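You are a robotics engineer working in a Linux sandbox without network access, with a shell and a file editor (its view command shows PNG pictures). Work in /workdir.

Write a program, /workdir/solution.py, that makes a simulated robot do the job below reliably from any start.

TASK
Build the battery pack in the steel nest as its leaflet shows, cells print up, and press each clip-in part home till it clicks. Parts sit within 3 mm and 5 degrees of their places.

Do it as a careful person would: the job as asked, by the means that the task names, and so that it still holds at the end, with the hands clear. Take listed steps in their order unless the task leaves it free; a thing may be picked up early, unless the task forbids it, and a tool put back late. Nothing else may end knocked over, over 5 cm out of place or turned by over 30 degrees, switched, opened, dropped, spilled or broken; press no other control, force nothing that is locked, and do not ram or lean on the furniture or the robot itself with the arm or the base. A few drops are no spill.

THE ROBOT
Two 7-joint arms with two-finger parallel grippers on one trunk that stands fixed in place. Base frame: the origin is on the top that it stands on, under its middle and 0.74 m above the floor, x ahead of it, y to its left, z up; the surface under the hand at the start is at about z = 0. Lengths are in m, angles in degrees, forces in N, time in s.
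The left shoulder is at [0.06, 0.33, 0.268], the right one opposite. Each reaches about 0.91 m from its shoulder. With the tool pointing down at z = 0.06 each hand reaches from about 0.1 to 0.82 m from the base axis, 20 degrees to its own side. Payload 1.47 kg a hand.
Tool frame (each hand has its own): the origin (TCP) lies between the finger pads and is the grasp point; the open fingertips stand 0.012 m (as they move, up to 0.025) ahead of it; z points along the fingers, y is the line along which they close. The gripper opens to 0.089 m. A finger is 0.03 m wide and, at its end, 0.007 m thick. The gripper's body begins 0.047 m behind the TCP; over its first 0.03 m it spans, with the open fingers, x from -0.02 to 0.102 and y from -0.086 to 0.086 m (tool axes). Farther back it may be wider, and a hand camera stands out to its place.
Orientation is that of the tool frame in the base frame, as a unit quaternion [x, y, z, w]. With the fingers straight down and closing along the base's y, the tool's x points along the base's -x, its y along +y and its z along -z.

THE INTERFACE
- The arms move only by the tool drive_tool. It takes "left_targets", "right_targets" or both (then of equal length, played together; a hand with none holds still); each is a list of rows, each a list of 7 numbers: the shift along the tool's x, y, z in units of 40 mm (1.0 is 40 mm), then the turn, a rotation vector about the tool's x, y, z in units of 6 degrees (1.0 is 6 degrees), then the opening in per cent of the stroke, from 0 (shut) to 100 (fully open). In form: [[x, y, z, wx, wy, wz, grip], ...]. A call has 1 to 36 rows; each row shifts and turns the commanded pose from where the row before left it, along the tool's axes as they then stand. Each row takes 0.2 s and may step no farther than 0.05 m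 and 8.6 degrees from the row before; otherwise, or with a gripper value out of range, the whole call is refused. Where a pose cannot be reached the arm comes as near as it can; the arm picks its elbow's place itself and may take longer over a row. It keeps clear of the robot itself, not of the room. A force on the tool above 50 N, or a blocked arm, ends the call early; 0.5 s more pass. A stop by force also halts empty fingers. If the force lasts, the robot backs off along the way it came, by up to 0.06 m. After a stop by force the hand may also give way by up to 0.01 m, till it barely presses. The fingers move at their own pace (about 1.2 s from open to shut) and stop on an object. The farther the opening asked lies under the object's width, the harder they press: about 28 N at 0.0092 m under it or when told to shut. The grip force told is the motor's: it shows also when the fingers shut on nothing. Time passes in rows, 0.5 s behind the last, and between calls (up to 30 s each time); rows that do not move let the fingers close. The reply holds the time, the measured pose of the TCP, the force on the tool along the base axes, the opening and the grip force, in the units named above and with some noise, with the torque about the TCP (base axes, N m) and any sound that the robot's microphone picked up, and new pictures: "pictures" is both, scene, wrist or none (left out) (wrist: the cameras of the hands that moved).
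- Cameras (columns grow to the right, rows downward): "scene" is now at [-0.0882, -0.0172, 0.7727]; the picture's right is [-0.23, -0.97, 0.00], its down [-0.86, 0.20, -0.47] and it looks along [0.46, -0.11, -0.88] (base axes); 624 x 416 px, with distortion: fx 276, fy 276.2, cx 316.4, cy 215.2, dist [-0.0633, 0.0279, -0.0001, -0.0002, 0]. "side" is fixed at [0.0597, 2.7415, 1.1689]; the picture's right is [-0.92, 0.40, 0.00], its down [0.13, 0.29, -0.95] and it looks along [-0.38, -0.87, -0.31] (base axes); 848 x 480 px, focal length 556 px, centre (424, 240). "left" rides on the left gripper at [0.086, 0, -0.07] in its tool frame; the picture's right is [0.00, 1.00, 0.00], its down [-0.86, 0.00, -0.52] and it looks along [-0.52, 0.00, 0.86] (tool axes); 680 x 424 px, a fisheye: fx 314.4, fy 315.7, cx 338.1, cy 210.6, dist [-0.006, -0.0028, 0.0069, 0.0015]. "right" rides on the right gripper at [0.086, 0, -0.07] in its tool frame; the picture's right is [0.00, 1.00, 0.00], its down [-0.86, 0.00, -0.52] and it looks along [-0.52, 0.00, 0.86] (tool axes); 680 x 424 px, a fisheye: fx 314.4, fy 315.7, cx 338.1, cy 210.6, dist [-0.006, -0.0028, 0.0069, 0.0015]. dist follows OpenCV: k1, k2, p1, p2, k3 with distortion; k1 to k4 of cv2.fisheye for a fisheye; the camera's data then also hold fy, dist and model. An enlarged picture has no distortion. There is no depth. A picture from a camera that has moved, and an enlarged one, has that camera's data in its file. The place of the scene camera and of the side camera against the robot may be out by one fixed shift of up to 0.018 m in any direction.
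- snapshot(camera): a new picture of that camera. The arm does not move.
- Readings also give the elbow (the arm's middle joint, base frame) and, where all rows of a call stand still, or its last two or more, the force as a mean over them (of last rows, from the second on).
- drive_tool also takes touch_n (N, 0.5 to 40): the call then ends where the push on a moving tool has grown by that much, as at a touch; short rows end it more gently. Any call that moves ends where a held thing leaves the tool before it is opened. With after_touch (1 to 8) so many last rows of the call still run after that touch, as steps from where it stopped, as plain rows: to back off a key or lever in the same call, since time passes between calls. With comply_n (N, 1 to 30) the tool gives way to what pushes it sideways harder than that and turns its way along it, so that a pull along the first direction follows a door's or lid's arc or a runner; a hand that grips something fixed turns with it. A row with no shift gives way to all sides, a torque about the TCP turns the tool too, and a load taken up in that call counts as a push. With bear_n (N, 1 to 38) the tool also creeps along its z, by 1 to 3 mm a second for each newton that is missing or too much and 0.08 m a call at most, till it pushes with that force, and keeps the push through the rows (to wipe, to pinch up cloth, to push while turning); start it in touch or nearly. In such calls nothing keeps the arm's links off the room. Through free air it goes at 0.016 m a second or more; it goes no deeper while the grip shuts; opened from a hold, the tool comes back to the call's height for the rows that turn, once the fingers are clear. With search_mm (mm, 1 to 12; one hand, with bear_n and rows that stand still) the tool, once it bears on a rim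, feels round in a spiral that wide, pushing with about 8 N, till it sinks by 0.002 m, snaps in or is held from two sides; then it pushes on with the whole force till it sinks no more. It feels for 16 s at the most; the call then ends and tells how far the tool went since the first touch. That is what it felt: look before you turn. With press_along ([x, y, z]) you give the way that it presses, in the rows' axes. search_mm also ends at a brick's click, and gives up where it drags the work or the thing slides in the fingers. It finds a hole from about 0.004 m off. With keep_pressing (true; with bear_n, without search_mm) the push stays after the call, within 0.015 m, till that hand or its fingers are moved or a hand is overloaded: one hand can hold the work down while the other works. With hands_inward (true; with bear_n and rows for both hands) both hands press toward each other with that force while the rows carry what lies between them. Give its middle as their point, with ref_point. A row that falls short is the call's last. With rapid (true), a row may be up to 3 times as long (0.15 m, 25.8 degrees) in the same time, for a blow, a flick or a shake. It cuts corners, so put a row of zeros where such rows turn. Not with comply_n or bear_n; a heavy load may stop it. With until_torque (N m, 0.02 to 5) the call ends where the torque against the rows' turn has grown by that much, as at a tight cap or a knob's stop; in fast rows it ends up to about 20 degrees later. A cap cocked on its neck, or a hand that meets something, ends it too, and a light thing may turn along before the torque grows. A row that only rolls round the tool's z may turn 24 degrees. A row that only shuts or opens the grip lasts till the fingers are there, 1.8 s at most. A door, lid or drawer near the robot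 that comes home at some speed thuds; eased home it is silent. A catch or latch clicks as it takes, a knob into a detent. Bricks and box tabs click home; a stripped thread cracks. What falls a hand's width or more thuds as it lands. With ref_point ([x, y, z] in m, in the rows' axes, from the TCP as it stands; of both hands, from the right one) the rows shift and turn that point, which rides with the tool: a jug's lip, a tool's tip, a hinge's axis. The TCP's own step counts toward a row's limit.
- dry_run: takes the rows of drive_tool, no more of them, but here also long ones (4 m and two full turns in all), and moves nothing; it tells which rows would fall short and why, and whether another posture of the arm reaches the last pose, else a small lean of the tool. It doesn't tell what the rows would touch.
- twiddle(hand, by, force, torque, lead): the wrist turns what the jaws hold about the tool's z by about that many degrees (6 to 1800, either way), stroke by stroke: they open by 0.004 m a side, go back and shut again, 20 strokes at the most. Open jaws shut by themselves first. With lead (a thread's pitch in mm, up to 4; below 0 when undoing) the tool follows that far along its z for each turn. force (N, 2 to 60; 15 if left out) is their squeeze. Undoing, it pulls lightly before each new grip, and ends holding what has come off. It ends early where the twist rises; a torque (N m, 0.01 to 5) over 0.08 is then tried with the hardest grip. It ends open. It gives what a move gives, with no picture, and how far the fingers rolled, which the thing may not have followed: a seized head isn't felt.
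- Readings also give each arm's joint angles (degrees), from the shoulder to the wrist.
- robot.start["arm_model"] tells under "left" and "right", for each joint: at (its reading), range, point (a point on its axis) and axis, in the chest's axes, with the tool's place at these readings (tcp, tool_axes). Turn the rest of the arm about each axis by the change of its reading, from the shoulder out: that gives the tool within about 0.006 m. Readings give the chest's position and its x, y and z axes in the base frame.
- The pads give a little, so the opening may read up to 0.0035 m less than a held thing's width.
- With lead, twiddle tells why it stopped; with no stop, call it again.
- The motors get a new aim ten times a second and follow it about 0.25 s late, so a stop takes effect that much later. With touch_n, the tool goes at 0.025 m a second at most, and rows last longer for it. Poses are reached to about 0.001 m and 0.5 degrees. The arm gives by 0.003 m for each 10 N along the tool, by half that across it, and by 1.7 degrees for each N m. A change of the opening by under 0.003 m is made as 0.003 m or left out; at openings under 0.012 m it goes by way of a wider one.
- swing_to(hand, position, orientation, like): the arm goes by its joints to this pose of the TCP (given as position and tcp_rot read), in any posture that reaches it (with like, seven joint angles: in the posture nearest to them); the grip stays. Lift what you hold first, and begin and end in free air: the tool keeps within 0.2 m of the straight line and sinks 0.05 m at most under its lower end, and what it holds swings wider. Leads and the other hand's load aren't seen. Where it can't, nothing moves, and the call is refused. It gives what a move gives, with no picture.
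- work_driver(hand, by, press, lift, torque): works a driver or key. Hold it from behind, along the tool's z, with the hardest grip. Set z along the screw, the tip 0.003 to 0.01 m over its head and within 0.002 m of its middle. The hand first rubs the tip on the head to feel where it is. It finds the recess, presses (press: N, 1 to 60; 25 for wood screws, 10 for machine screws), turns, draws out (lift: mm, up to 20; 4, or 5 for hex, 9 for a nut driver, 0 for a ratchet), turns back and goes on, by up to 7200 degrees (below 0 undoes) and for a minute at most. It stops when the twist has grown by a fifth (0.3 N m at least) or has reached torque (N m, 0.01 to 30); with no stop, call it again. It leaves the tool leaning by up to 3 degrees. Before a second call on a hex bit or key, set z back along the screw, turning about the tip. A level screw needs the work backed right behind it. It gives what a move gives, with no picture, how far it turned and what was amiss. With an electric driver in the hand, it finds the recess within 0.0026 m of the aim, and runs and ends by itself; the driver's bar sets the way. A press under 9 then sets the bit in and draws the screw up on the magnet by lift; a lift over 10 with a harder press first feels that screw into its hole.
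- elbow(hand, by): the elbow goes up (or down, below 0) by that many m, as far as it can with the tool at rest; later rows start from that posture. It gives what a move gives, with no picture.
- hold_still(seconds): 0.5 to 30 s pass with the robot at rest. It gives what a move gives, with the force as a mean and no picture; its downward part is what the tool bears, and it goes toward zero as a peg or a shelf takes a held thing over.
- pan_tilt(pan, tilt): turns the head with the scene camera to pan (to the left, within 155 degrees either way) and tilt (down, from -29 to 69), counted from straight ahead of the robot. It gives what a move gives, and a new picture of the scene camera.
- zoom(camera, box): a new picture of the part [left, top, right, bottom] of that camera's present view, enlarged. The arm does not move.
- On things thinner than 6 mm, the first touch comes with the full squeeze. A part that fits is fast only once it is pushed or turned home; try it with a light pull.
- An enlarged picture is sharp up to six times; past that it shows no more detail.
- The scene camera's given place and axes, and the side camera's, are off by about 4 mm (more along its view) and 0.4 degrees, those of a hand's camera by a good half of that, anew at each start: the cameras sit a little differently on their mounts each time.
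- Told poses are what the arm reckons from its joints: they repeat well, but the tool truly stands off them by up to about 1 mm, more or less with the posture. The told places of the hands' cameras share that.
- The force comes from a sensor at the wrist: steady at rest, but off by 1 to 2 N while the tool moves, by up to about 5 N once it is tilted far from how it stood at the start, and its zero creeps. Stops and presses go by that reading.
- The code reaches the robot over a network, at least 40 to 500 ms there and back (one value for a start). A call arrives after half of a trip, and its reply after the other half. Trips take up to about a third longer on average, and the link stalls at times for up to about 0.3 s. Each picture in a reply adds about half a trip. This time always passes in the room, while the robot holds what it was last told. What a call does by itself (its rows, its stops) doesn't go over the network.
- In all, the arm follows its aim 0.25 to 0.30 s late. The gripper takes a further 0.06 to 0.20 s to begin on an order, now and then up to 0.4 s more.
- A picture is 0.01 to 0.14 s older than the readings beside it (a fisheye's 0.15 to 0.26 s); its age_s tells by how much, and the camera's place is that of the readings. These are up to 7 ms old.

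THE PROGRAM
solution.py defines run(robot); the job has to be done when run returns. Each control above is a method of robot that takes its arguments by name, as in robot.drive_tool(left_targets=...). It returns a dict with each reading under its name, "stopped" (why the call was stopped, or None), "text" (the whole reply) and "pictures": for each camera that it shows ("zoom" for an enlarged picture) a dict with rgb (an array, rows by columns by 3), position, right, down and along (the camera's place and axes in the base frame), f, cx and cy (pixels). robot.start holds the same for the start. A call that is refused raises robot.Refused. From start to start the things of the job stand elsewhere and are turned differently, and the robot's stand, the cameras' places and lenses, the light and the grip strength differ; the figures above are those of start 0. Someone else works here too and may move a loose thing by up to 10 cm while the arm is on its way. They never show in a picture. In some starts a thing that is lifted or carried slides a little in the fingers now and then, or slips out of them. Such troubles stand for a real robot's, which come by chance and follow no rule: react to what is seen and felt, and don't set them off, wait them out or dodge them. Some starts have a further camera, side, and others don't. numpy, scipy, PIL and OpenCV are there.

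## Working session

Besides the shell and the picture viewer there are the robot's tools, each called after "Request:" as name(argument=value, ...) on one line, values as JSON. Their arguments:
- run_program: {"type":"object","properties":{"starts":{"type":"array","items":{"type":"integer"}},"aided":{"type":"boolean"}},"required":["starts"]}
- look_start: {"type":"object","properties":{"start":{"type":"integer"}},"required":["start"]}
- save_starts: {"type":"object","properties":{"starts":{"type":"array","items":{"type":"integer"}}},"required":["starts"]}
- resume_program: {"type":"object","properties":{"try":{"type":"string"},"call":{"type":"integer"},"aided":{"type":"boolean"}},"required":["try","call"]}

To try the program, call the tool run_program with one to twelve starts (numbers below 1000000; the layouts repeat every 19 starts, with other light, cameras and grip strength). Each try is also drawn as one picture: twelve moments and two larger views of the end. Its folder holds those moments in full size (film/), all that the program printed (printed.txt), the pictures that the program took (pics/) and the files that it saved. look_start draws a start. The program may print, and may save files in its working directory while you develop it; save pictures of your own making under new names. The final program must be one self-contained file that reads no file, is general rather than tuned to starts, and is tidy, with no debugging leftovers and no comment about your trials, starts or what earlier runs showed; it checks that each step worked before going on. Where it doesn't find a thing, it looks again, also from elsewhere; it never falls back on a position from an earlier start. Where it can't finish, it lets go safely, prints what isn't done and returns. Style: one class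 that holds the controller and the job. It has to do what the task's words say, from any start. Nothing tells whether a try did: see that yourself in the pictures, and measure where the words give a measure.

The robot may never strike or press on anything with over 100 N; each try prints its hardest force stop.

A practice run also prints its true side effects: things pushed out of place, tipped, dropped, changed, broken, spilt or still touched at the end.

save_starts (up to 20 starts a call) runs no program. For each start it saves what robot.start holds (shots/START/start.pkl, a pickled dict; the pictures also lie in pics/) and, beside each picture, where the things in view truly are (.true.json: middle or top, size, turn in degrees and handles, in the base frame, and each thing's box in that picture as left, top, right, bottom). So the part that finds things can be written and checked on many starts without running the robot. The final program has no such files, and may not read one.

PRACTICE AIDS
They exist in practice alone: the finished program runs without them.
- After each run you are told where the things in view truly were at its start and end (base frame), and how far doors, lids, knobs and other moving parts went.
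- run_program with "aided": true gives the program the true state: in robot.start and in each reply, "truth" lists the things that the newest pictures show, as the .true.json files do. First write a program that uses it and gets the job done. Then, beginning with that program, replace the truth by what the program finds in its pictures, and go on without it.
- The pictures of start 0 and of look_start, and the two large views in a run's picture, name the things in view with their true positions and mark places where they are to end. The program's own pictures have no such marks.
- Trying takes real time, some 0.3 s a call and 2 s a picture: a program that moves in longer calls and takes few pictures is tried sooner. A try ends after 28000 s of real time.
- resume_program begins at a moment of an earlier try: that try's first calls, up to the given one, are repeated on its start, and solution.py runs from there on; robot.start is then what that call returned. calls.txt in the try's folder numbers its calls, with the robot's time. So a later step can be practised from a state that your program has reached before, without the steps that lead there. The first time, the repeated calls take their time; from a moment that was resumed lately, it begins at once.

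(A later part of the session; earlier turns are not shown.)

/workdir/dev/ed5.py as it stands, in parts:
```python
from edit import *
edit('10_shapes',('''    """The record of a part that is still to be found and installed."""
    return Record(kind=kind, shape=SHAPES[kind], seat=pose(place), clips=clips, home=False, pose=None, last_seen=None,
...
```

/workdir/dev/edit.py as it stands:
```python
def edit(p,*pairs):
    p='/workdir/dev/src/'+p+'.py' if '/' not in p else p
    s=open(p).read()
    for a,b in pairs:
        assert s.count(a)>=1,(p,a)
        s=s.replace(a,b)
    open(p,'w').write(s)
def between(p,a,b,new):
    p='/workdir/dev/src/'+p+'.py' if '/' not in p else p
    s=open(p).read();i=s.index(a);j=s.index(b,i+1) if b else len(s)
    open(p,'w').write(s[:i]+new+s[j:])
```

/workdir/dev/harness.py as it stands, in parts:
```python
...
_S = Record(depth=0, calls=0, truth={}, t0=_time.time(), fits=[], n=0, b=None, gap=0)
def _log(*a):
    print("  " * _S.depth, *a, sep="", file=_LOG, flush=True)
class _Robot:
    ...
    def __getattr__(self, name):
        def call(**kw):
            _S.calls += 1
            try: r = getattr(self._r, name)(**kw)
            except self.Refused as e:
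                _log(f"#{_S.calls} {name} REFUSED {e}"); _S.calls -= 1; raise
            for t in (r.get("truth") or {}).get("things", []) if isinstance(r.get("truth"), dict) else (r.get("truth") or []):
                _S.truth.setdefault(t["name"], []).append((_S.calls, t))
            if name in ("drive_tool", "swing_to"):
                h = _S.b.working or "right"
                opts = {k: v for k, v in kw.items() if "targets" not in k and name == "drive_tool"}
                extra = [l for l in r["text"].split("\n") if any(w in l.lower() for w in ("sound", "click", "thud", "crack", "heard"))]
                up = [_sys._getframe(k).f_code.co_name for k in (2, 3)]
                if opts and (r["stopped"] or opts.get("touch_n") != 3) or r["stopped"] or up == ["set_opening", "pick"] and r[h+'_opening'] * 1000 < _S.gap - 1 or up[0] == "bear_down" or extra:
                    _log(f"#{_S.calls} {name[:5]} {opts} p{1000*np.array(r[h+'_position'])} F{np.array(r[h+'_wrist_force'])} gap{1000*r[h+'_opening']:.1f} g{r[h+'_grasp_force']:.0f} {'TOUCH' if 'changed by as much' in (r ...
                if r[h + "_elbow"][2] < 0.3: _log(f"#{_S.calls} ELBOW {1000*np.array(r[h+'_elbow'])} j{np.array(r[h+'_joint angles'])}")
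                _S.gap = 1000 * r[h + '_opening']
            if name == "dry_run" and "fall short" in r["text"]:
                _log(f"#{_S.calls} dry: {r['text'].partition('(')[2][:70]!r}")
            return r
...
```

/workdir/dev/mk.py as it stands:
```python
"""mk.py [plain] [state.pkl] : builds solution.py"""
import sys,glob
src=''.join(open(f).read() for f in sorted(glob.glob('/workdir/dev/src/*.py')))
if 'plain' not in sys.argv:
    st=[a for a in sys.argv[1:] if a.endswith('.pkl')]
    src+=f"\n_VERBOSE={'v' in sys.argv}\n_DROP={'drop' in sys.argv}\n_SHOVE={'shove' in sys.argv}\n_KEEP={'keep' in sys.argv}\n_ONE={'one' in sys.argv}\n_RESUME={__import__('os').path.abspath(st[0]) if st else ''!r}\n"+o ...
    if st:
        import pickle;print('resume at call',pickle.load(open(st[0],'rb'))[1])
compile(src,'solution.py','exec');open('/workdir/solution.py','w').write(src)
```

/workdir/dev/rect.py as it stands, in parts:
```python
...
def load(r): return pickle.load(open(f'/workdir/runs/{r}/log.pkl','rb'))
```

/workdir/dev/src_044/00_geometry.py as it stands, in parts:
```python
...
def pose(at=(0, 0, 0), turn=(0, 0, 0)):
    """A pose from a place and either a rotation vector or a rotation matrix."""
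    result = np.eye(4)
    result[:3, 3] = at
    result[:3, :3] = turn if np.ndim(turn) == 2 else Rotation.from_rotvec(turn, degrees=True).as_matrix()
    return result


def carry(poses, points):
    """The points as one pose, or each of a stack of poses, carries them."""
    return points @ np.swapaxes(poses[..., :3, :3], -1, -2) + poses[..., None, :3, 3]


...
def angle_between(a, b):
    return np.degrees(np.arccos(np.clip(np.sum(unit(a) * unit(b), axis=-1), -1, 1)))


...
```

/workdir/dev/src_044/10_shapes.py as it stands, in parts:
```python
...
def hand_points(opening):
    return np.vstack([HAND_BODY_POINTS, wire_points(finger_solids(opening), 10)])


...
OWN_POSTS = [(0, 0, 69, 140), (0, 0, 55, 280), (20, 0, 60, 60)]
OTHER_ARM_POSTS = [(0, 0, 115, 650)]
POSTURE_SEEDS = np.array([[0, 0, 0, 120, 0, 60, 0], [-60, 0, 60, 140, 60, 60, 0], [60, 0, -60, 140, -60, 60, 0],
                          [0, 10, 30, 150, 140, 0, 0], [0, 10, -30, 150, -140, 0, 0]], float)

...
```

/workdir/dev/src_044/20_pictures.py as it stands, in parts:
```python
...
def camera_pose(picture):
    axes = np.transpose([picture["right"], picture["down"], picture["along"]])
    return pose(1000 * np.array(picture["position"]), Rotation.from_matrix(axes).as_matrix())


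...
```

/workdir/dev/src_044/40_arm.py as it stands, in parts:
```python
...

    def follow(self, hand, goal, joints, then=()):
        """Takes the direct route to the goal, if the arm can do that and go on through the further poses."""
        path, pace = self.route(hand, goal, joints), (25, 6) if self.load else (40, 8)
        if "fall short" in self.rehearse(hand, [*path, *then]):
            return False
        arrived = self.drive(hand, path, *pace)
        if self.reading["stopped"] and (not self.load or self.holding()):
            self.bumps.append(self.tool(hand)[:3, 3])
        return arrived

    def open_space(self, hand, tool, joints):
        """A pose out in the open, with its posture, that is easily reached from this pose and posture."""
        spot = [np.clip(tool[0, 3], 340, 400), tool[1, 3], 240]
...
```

View /workdir/dev/a.png

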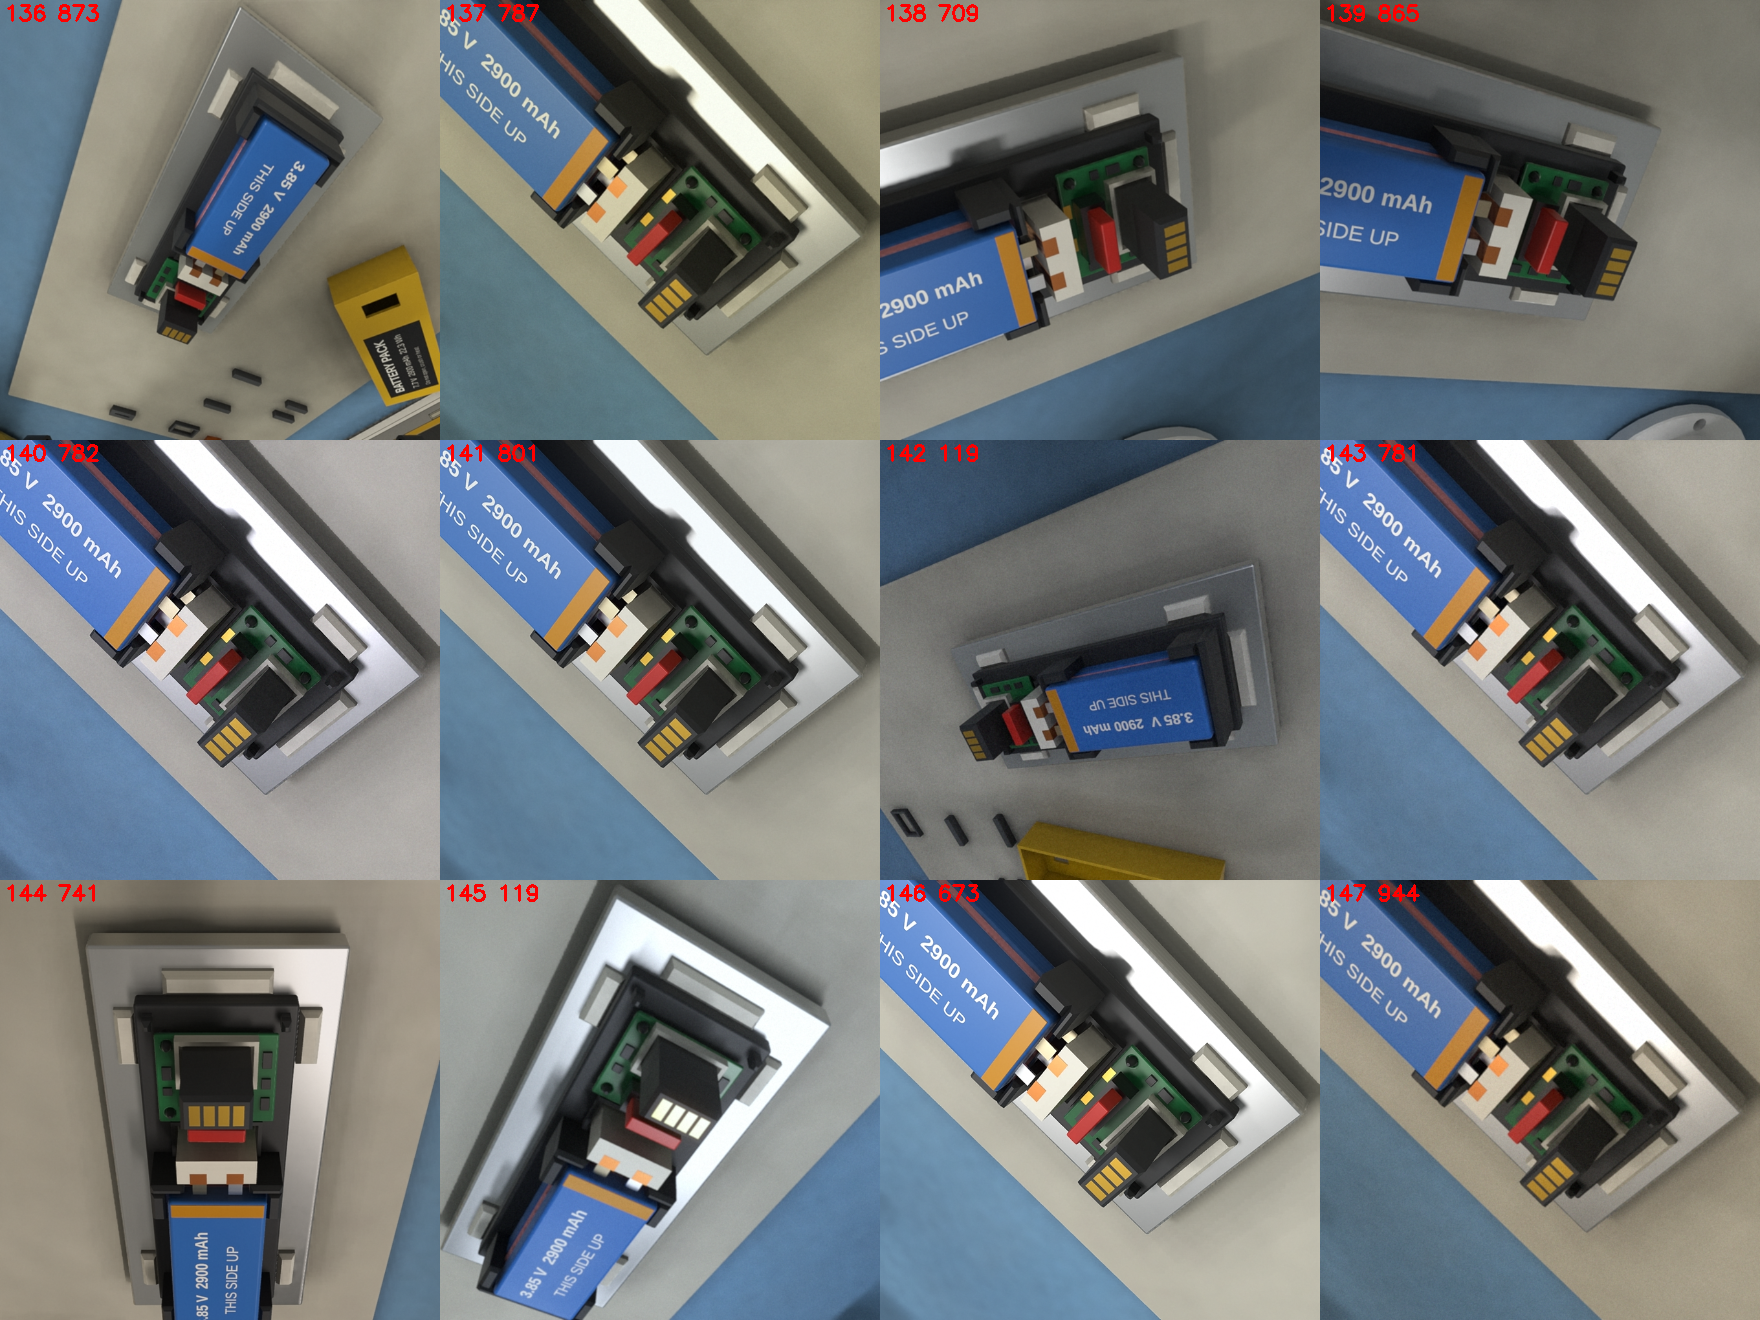

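```bash
cd /workdir/dev; cat > shirt.py <<'EOF'
import sys,json,glob,numpy as np
exec(''.join(open(f).read() for f in sorted(glob.glob('/workdir/dev/src/*.py'))))
np.set_printoptions(precision=0,suppress=True,linewidth=200)
j0=json.load(open('/workdir/start0/pics/000_right.json'))
mount=inv(pose((459.6,-446.4,257),180*Y))@camera_pose(j0)
for s,nest in ((137,(270,-80)),(139,(220,-130)),(140,(270,-80)),(144,(270,-130)),(147,(270,-80)),(143,(270,-80))):
    board=pose((*nest,8),-90*Z); d=f'/workdir/runs/045_start{s}'; out=[]
    for f in sorted(glob.glob(d+'/pics/*_zoom.json'),key=lambda f:int(f.split('/')[-1].split('_')[0])):
        tool=camera_pose(json.load(open(f)))@inv(mount); p=carry(inv(board)@tool,hand_points(40))
        over=p[(p[:,0]>350)&(p[:,1]<0)]
        if len(over) and over[:,2].min()<150: out.append(f"{f.split('/')[-1].split('_')[0]}:tcp{(inv(board)@tool)[:3,3]} lean{angle_between(tool[:3,2],-Z):.0f} low{over[np.argmin(over[:,2])]}")
    print(s,*out,sep='\n  ')
EOF
python shirt.py
python - <<'EOF'
import cv2,glob,numpy as np
rows=[]
for s in (137,140,144):
    ims=[cv2.imread(f) for f in sorted(glob.glob(f'/workdir/runs/045_start{s}/film/*.png'))]
    fs=sorted(glob.glob(f'/workdir/runs/045_start{s}/film/*.png'))
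    t=[]
    for f,im in zip(fs,ims):
        im=cv2.resize(im[:, im.shape[1]//3:],(300,300)); cv2.putText(im,f"{s} {f.split('_')[-1][:-4]}",(4,20),0,.6,(0,0,255),2); t.append(im)
    rows+= [np.hstack(t[:6]),np.hstack(t[6:12])]
cv2.imwrite('/workdir/dev/a.png',np.vstack(rows))
EOF
```

```text
137
139
  487:tcp[289. -86.  49.] lean45 low[354. -50.  64.]
  495:tcp[290. -86.  51.] lean45 low[393. -96.  65.]
140
144
147
  555:tcp[320. -28.  81.] lean24 low[353. -52. 145.]
  574:tcp[317. -70.  50.] lean20 low[365. -68. 134.]
143
```

View /workdir/dev/a.png

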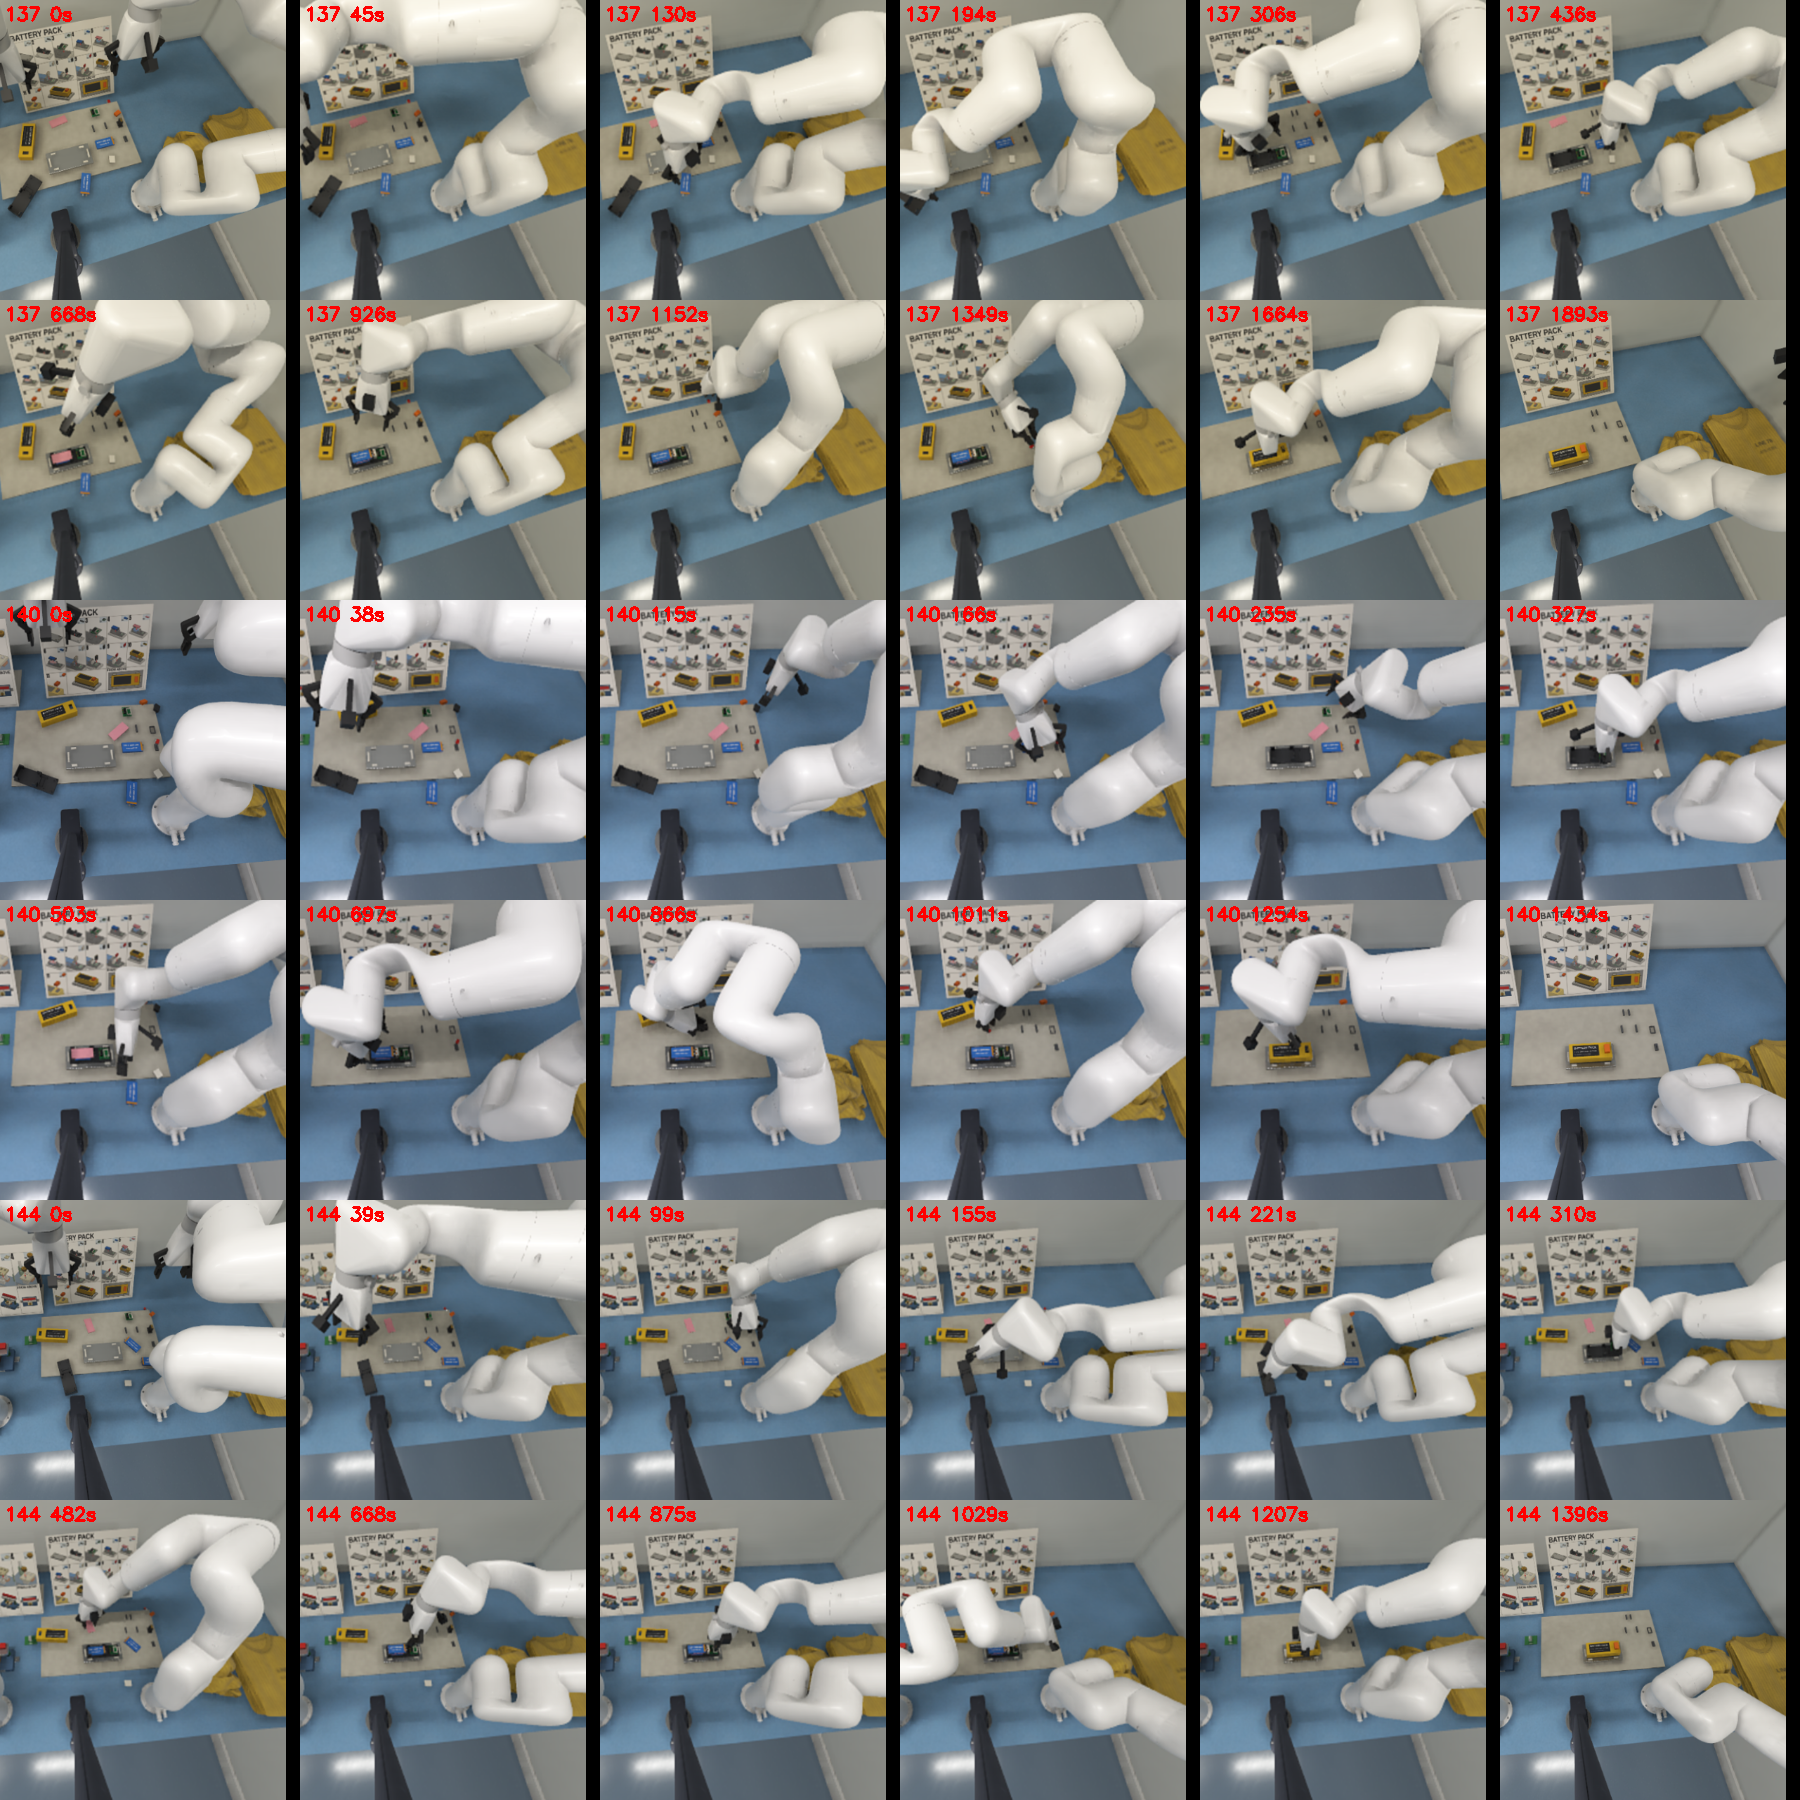

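```bash
cd /workdir/dev; cat > sh2.py <<'EOF'
import pickle,glob,numpy as np,re
for d in sorted(glob.glob('/workdir/runs/03[5-9]*')+glob.glob('/workdir/runs/04[2-4]*')):
    try: T=pickle.load(open(d+'/truth.pkl','rb')).get('work t-shirt',[])
    except Exception: continue
    last=None; out=[]
    for c,t in T:
        m=np.array(t['middle'])
        if last is not None and np.abs(m-last[1]).max()>0.0015: out.append(f"{last[0]}-{c}:{np.round(1000*(m-last[1])).astype(int).tolist()}")
        last=(c,m)
    if out: print(d.split('/')[-1],'layout',int(d.split('start')[1])%19,*out[:6])
EOF
python sh2.py; grep -ac ELBOW ../runs/04[2-4]*/log.txt | grep -v ":0"; grep -ah ELBOW ../runs/04[2-4]*/log.txt | sed -E 's/.*ELBOW \[ *([-0-9.]+) +([-0-9.]+) +([-0-9.]+) *\].*/\3 \1 \2/' | sort -n | head -5
```

```text
../runs/042_start100/log.txt:8
../runs/042_start101/log.txt:30
../runs/042_start104/log.txt:8
../runs/042_start105/log.txt:3
../runs/042_start106/log.txt:22
../runs/043_start101/log.txt:10
../runs/043_start113/log.txt:9
../runs/043_start115/log.txt:3
../runs/044_start81/log.txt:9
../runs/044_start82/log.txt:1
../runs/044_start83/log.txt:3
139.1 -208. -315.8
214.8 -153.2 -531.2
214.8 -153.2 -531.2
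216. -154. -530.1
216. -155.9 -528.1Traceback (most recent call last):
  File "/workdir/dev/sh2.py", line 7, in <module>
    m=np.array(t['middle'])
               ~^^^^^^^^^^
KeyError: 'middle'
```

```bash
cd /workdir/dev; python - <<'EOF'
import pickle
T=pickle.load(open('/workdir/runs/044_start82/truth.pkl','rb'))['work t-shirt']; print(len(T), str(T[0])[:400])
EOF
sed -i "s/m=np.array(t\['middle'\])/m=np.array(next(v for k,v in t.items() if k.startswith('middle') or k=='top'))/" sh2.py; python sh2.py
```

```text
663 (1, {'name': 'work t-shirt', 'centre': [0.084, -0.594, 0.046], 'corners': [[-0.017, -0.688, 0.014], [0.178, -0.674, 0.005], [0.201, -0.548, 0.009], [-0.002, -0.507, 0.07]], 'top_z': 0.141, 'own_corners': [[0.042, -0.691, 0.002], [0.06, -0.66, 0.002], [0.123, -0.691, 0.031], [0.11, -0.689, 0.004]], 'lies_open': 0.12, 'neck': [0.106, -0.535, 0.079]})Traceback (most recent call last):
  File "/workdir/dev/sh2.py", line 7, in <module>
    m=np.array(next(v for k,v in t.items() if k.startswith('middle') or k=='top'))
               ~~~~^^^^^^^^^^^^^^^^^^^^^^^^^^^^^^^^^^^^^^^^^^^^^^^^^^^^^^^^^^^^^^
StopIteration
```

```bash
cd /workdir/dev; sed -i "s/m=np.array(next.*/m=np.array(t['neck'])/; s/>0.0015/>0.003/" sh2.py; python sh2.py
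```

```text
035_start92 layout 16 569-570:[-1, 7, -3] 572-573:[-3, 4, -4] 573-574:[-1, 5, -6]
035_start95 layout 0 353-393:[1, 13, -15]
035_start99 layout 4 336-351:[-4, 10, -5]
036_start101 layout 6 410-411:[1, -1, -3] 455-456:[0, 0, -6] 458-459:[0, 3, 1] 471-472:[0, 3, -27] 476-485:[1, 5, 6] 603-604:[-1, -1, -5]
036_start106 layout 11 290-291:[2, 13, -13] 291-292:[2, 4, -2]
036_start107 layout 12 502-654:[1, 20, -24]
037_start112 layout 17 487-518:[-3, 3, -4]
037_start118 layout 4 318-358:[0, 18, -18]
037_start120 layout 6 306-339:[2, 7, -7] 421-422:[-3, 3, -28] 426-435:[2, 6, 8]
042_start101 layout 6 478-509:[8, 21, -20] 659-660:[3, 3, -14] 664-665:[0, 1, 3]
043_start101 layout 6 300-334:[7, 18, -17] 425-426:[3, 3, -18] 430-439:[-1, 1, 6] 490-491:[0, -1, -9] 491-492:[0, -1, -4] 494-495:[0, 1, 6]
044_start82 layout 6 744-745:[-1, 3, -35] 749-758:[2, 6, 8]
```

```bash
cd /workdir/runs; show(){ awk -v lo=$2 -v hi=$3 '{n=0; if(match($0,/[#@][0-9]+/)) n=substr($0,RSTART+1,RLENGTH-1)+0; if(n>=lo-12&&n<=hi+3) print substr($0,1,170)}' $1*/log.txt | grep -av "dry:" | head -14; echo; }; show 036_start106 290 292; show 035_start99 336 351; show 037_start118 318 358; sed -n '286,293p' 036_start106/calls.txt | tr '\n' ';'
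```

```text
  pick(cell) @283 t759
    #284 drive {} p[ 218.8 -234.1  134.7] F[-0.2 -0.1 -0.1] gap42.8 g0  
    #289 ELBOW [ -35.2 -610.9  296. ] j[ 61.4 -87.2 -74.4 181.1 -74.2  86.5 157. ]
    #290 ELBOW [ -24.  -612.9  227.1] j[ 63.3 -98.8 -85.7 181.1 -85.3  98.3 159. ]
    #291 drive {'touch_n': 2.5} p[ 225.2 -270.8   33.8] F[-0.6  0.3 -0.4] gap42.8 g0  
    #291 ELBOW [ -20.9 -608.   198.9] j[  63.3 -103.7  -89.9  181.1  -89.4  103.3  159. ]
    #292 ELBOW [ -20.  -606.1  190. ] j[  63.3 -105.4  -90.5  181.1  -90.1  105.   159. ]
    #293 drive {} p[ 225.4 -270.9   33.9] F[-0.2 -0.1  0. ] gap36.0 g16  
    #293 ELBOW [ -20.  -606.1  190. ] j[  63.3 -105.4  -90.5  181.1  -90.1  105.   159.1]
    #294 ELBOW [  -6.  -615.9  216.9] j[  66.9 -102.6  -75.5  179.6  -75.5  102.4  161.1]

    #327 drive {'touch_n': 2.5} p[ 228.  -227.9   36.2] F[-0.3 -0.2 -1.3] gap34.8 g0 TOUCH 
    #329 drive {} p[ 228.6 -229.1   36.6] F[-0.2 -0.3 -1.2] gap27.9 g16  
  bring([.]) @332 t917
      #334 drive {} p[ 249.3 -189.8   94.5] F[-0.1  0.  -1.6] gap23.7 g0 stopped in row 21 (right hand): the held thing left the tool; the commanded pose is now the measu
  put_away() @343 t1063
    bring([.,.,.,.,.,.]) @343 t1063
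  locate(tab bridge) @344 t1064

    #312 drive {'touch_n': 2.5} p[ 228.2 -228.2   36. ] F[ 0.8 -0.1  0.9] gap34.8 g0 TOUCH 
    #314 drive {} p[ 228.4 -227.8   36.7] F[0.4 0.2 0.5] gap28.1 g16  
  bring([.]) @317 t967
      #319 ELBOW [ -25.  -610.2  213. ] j[  63.7  -96.6 -113.7  164.6  -43.6   55.7  -70. ]
      #320 ELBOW [ -41.9 -607.9  242.2] j[  61.9  -88.6 -129.   172.1  -64.6   35.7  -72.1]
      #325 ELBOW [ -41.9 -608.   240. ] j[  62.   -89.1 -129.   171.7  -63.9   36.1  -72.2]
      #326 ELBOW [ -41.9 -608.   240. ] j[  62.   -89.  -129.   171.7  -63.9   36.1  -72.2]
      #327 drive {'touch_n': 4} p[ 270.4 -125.7   60.1] F[ 0.2 -0.3  2.7] gap28.1 g16  
      #327 ELBOW [ -28.1 -612.1  232.1] j[  65.6  -89.6 -135.8  168.2  -67.5   33.4  -75.6]
    #328 ELBOW [ -26.  -613.1  234. ] j[  66.   -89.4 -135.7  168.2  -68.    33.1  -74.9]
    #329 ELBOW [ -37.2 -610.   242. ] j[  63.   -88.4 -130.   171.3  -64.6   35.1  -72.7]
  inspect(tab bridge) @329 t1934
    #330 ELBOW [ -37.2 -610.   242. ] j[  63.1  -88.5 -130.1  171.2  -64.6   35.1  -72.8]
  press(tab bridge) @338 t2015

286 488.9 s drive_tool;287 490.1 s hold_still;288 490.2 s zoom;289 491.3 s drive_tool;290 494.0 s drive_tool;291 496.1 s drive_tool;292 496.9 s drive_tool;293 498.7 s drive_tool;
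```

```bash
cd /workdir; grep -l '"elbow"\|\.elbow(' runs/*/solution.py dev/*.py dev/src*/* 2>/dev/null | head; grep -l " elbow" runs/*/calls.txt | head -3; python - <<'EOF'
import pickle
s=pickle.load(open('/workdir/runs/044_start82/start.pkl','rb')); print(s['arm_model']['right']['range'])
EOF
for d in runs/03[5-7]* runs/04[2-4]*; do n=$(grep -ac ELBOW $d/log.txt); [ $n -gt 0 ] && echo -n "$(basename $d):$n:$(grep -ah ELBOW $d/log.txt | sed -E 's/.*ELBOW \[ *([-0-9.]+) +([-0-9.]+) +([-0-9.]+) *\].*/\3/' | sort -n | head -1) "; done
```

```text
runs/020_start28/calls.txt
runs/020_start55/calls.txt
[[-175.0, 175.0], [-116.0, 118.0], [-175.0, 175.0], [-3.0, 181.0], [-175.0, 175.0], [-95.0, 178.0], [-175.0, 175.0]]
036_start100:8:270. 036_start101:7:270. 036_start106:14:190. 036_start107:14:222.9 037_start112:12:208.9 037_start113:7:214.9 037_start118:15:213. 037_start119:9:248.1 037_start120:14:230.9 042_start100:8:264.8 042_start101:30:223.9 042_start104:8:217. 042_start105:3:240. 042_start106:22:239.9 043_start101:10:139.1 043_start113:9:214.8 043_start115:3:253.2 044_start81:9:286. 044_start82:1:261. 044_start83:3:294. 
```

```bash
cd /workdir; grep -n -i "elbow" runs/020_start55/solution.py | head -8; grep -c " elbow" runs/020_start28/calls.txt runs/020_start55/calls.txt; grep -n -i "elbow" -B6 -A6 runs/020_start55/solution.py | sed -n 1,50p | cut -c1-160; ls -d runs/02[0-2]* | tr '\n' ' '; grep -a -i "elbow" runs/020_start55/log.txt runs/020_start28/log.txt | head -12 | cut -c1-200
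```

```text
1657:            q0=b.joints('right');t=b.reading['clock'];T=b.tool('right');b.call('elbow',hand='right',by=0.2);print('   elbow',q0,b.joints('right'),round(b.reading['clock']-t,1),(b.tool('right')-T)[:3,3],b.reading['stopped'],file=log)
runs/020_start28/calls.txt:11
runs/020_start55/calls.txt:3
1651-            setattr(b,name,g)
1652-        wrap()
1653-    spots=[(62,-221),(140,-392),(20,-196),(172,-368),(270,-150),(440,-330),(340,25),(296,-406)] if b.nest[1,3]>-300 else [(31,-445),(62,-479),(46,-575),(17
1654-    for n in range(70):
1655-        spot=np.array([*spots[rng.integers(len(spots))],10.]);stat['dry']=0
1656-        if n>35 and abs(b.joints('right')[2])>35:
1657:            q0=b.joints('right');t=b.reading['clock'];T=b.tool('right');b.call('elbow',hand='right',by=0.2);print('   elbow',q0,b.joints('right'),round(b.r
1658-        if n%2==0:
1659-            a=rng.uniform(0,6.3);facing=np.array([np.cos(a),np.sin(a),0]) if n%4 else None
1660-            v=b.look_at(spot,40,185,32,facing=facing);r=v is not None;kind='look'
1661-        else:
1662-            hand='right'
1663-            tools=np.array([pose(spot+75*Z,rng.uniform(0,360)*Z)@POINTING_DOWN@pose(turn=rng.uniform(-60,60)*Y) for _ in range(6)])
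runs/020_start28 runs/020_start55 runs/021_start27 runs/022_start57 runs/022_start58 runs/022_start59 runs/022_start62 runs/022_start63 runs/022_start65 runs/022_start66 runs/022_start69 runs/022_start70 runs/022_start72 runs/022_start74 runs/022_start75 runs/020_start55/log.txt:   elbow [  7.  43.  54. 100. -26.  84.  27.] [ 31.  31.  22. 101.  -7.  79.  12.] 1.6 [0. 0. 0.] None
runs/020_start55/log.txt:   elbow [ 40. -10. -36. 149. -22.  38. -99.] [ 40. -10. -36. 149. -22.  38. -99.] 1.6 [0. 0. 0.] None
runs/020_start55/log.txt:   elbow [ 40. -10. -36. 149. -22.  38. -99.] [ 40. -10. -36. 149. -22.  38. -99.] 1.9 [0. 0. 0.] None
runs/020_start28/log.txt:   elbow [-156.  -14.   70.  153.    8.   78.  168.] [-144.  -10.   58.  154.    4.   77.  172.] 1.2 [-0.  0.  0.] None
runs/020_start28/log.txt:   elbow [-96.  18.  54. 134. -58.  20. 146.] [-86.  14.  44. 135. -50.  16. 141.] 1.5 [-0. -0.  0.] None
runs/020_start28/log.txt:   elbow [-40.   0.  55. 153.  -1.  82.  -0.] [-40.  -0.  55. 153.  -1.  81.  -1.] 1.0 [-0. -0.  0.] None
runs/020_start28/log.txt:   elbow [-15. -21.  50. 153.  13.  46. -67.] [ -7. -18.  41. 153.   8.  46. -63.] 1.4 [-0.  0. -0.] None
runs/020_start28/log.txt:   elbow [-18. -14.  44. 149.  17.  50.  13.] [-18. -14.  44. 149.  17.  50.  13.] 1.3 [0. 0. 0.] None
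runs/020_start28/log.txt:   elbow [ 14. -36.  47. 173.   0.  70. 141.] [ 42. -27.  14. 172. -17.  72. 157.] 1.6 [-0.  0.  0.] None
runs/020_start28/log.txt:   elbow [-46. -35. -69. 154. -17.  57. 154.] [-83. -16. -30. 155.  11.  56. 131.] 2.0 [-0.  0. -0.] None
runs/020_start28/log.txt:   elbow [-69.   3. -40. 144.  19.  73.  14.] [-69.   2. -40. 144.  18.  72.  14.] 1.1 [ 0. -0.  0.] None
runs/020_start28/log.txt:   elbow [ -0.   2.  38. 154. -14.  82.  -5.] [ -0.   2.  38. 154. -14.  82.  -6.] 1.1 [-0.  0.  0.] None
```

```bash
cd /workdir/dev; cat > e3.py <<'EOF'
from edit import *
edit('40_arm',('''    def follow(self, hand, goal, joints, then=()):
        """Takes the direct route to the goal, if the arm can do that and go on through the further poses."""
        path, pace''','''    def lift_elbow(self, hand):
        """Raises the elbow if it has sunk, so that it stays clear of what lies beside the arm."""
        if 1000 * self.reading[hand + "_elbow"][2] < LOW_ELBOW:
            self.call("elbow", hand=hand, by=0.25)
            self.aim[hand], self.agreed[hand] = self.tool(hand), 1

    def follow(self, hand, goal, joints, then=()):
        """Takes the direct route to the goal, if the arm can do that and go on through the further poses."""
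        self.lift_elbow(hand)
        path, pace'''),
('''            self.bumps.append(self.tool(hand)[:3, 3])
        return arrived
''','''            self.bumps.append(self.tool(hand)[:3, 3])
        if arrived:
            self.lift_elbow(hand)
        return arrived
'''))
edit('10_shapes',('''OTHER_ARM_POSTS = [(0, 0, 115, 650)]
''','''OTHER_ARM_POSTS = [(0, 0, 115, 650)]
LOW_ELBOW = 470
'''))
edit('/workdir/dev/harness.py',('''            if name == "dry_run" and''','''            if name == "elbow":
                h = kw["hand"]; _log(f"#{_S.calls} LIFT {1000*_S.b.reading[h+'_elbow'][2]:.0f}->{1000*r[h+'_elbow'][2]:.0f} j{np.array(r[h+'_joint angles'])} gap{1000*r[h+'_opening']:.1f} g{r[h+'_grasp_force']:.0f} {r['stopped']}")
            if name == "dry_run" and'''))
EOF
python e3.py; python mk.py
```

```text
(no output)
```

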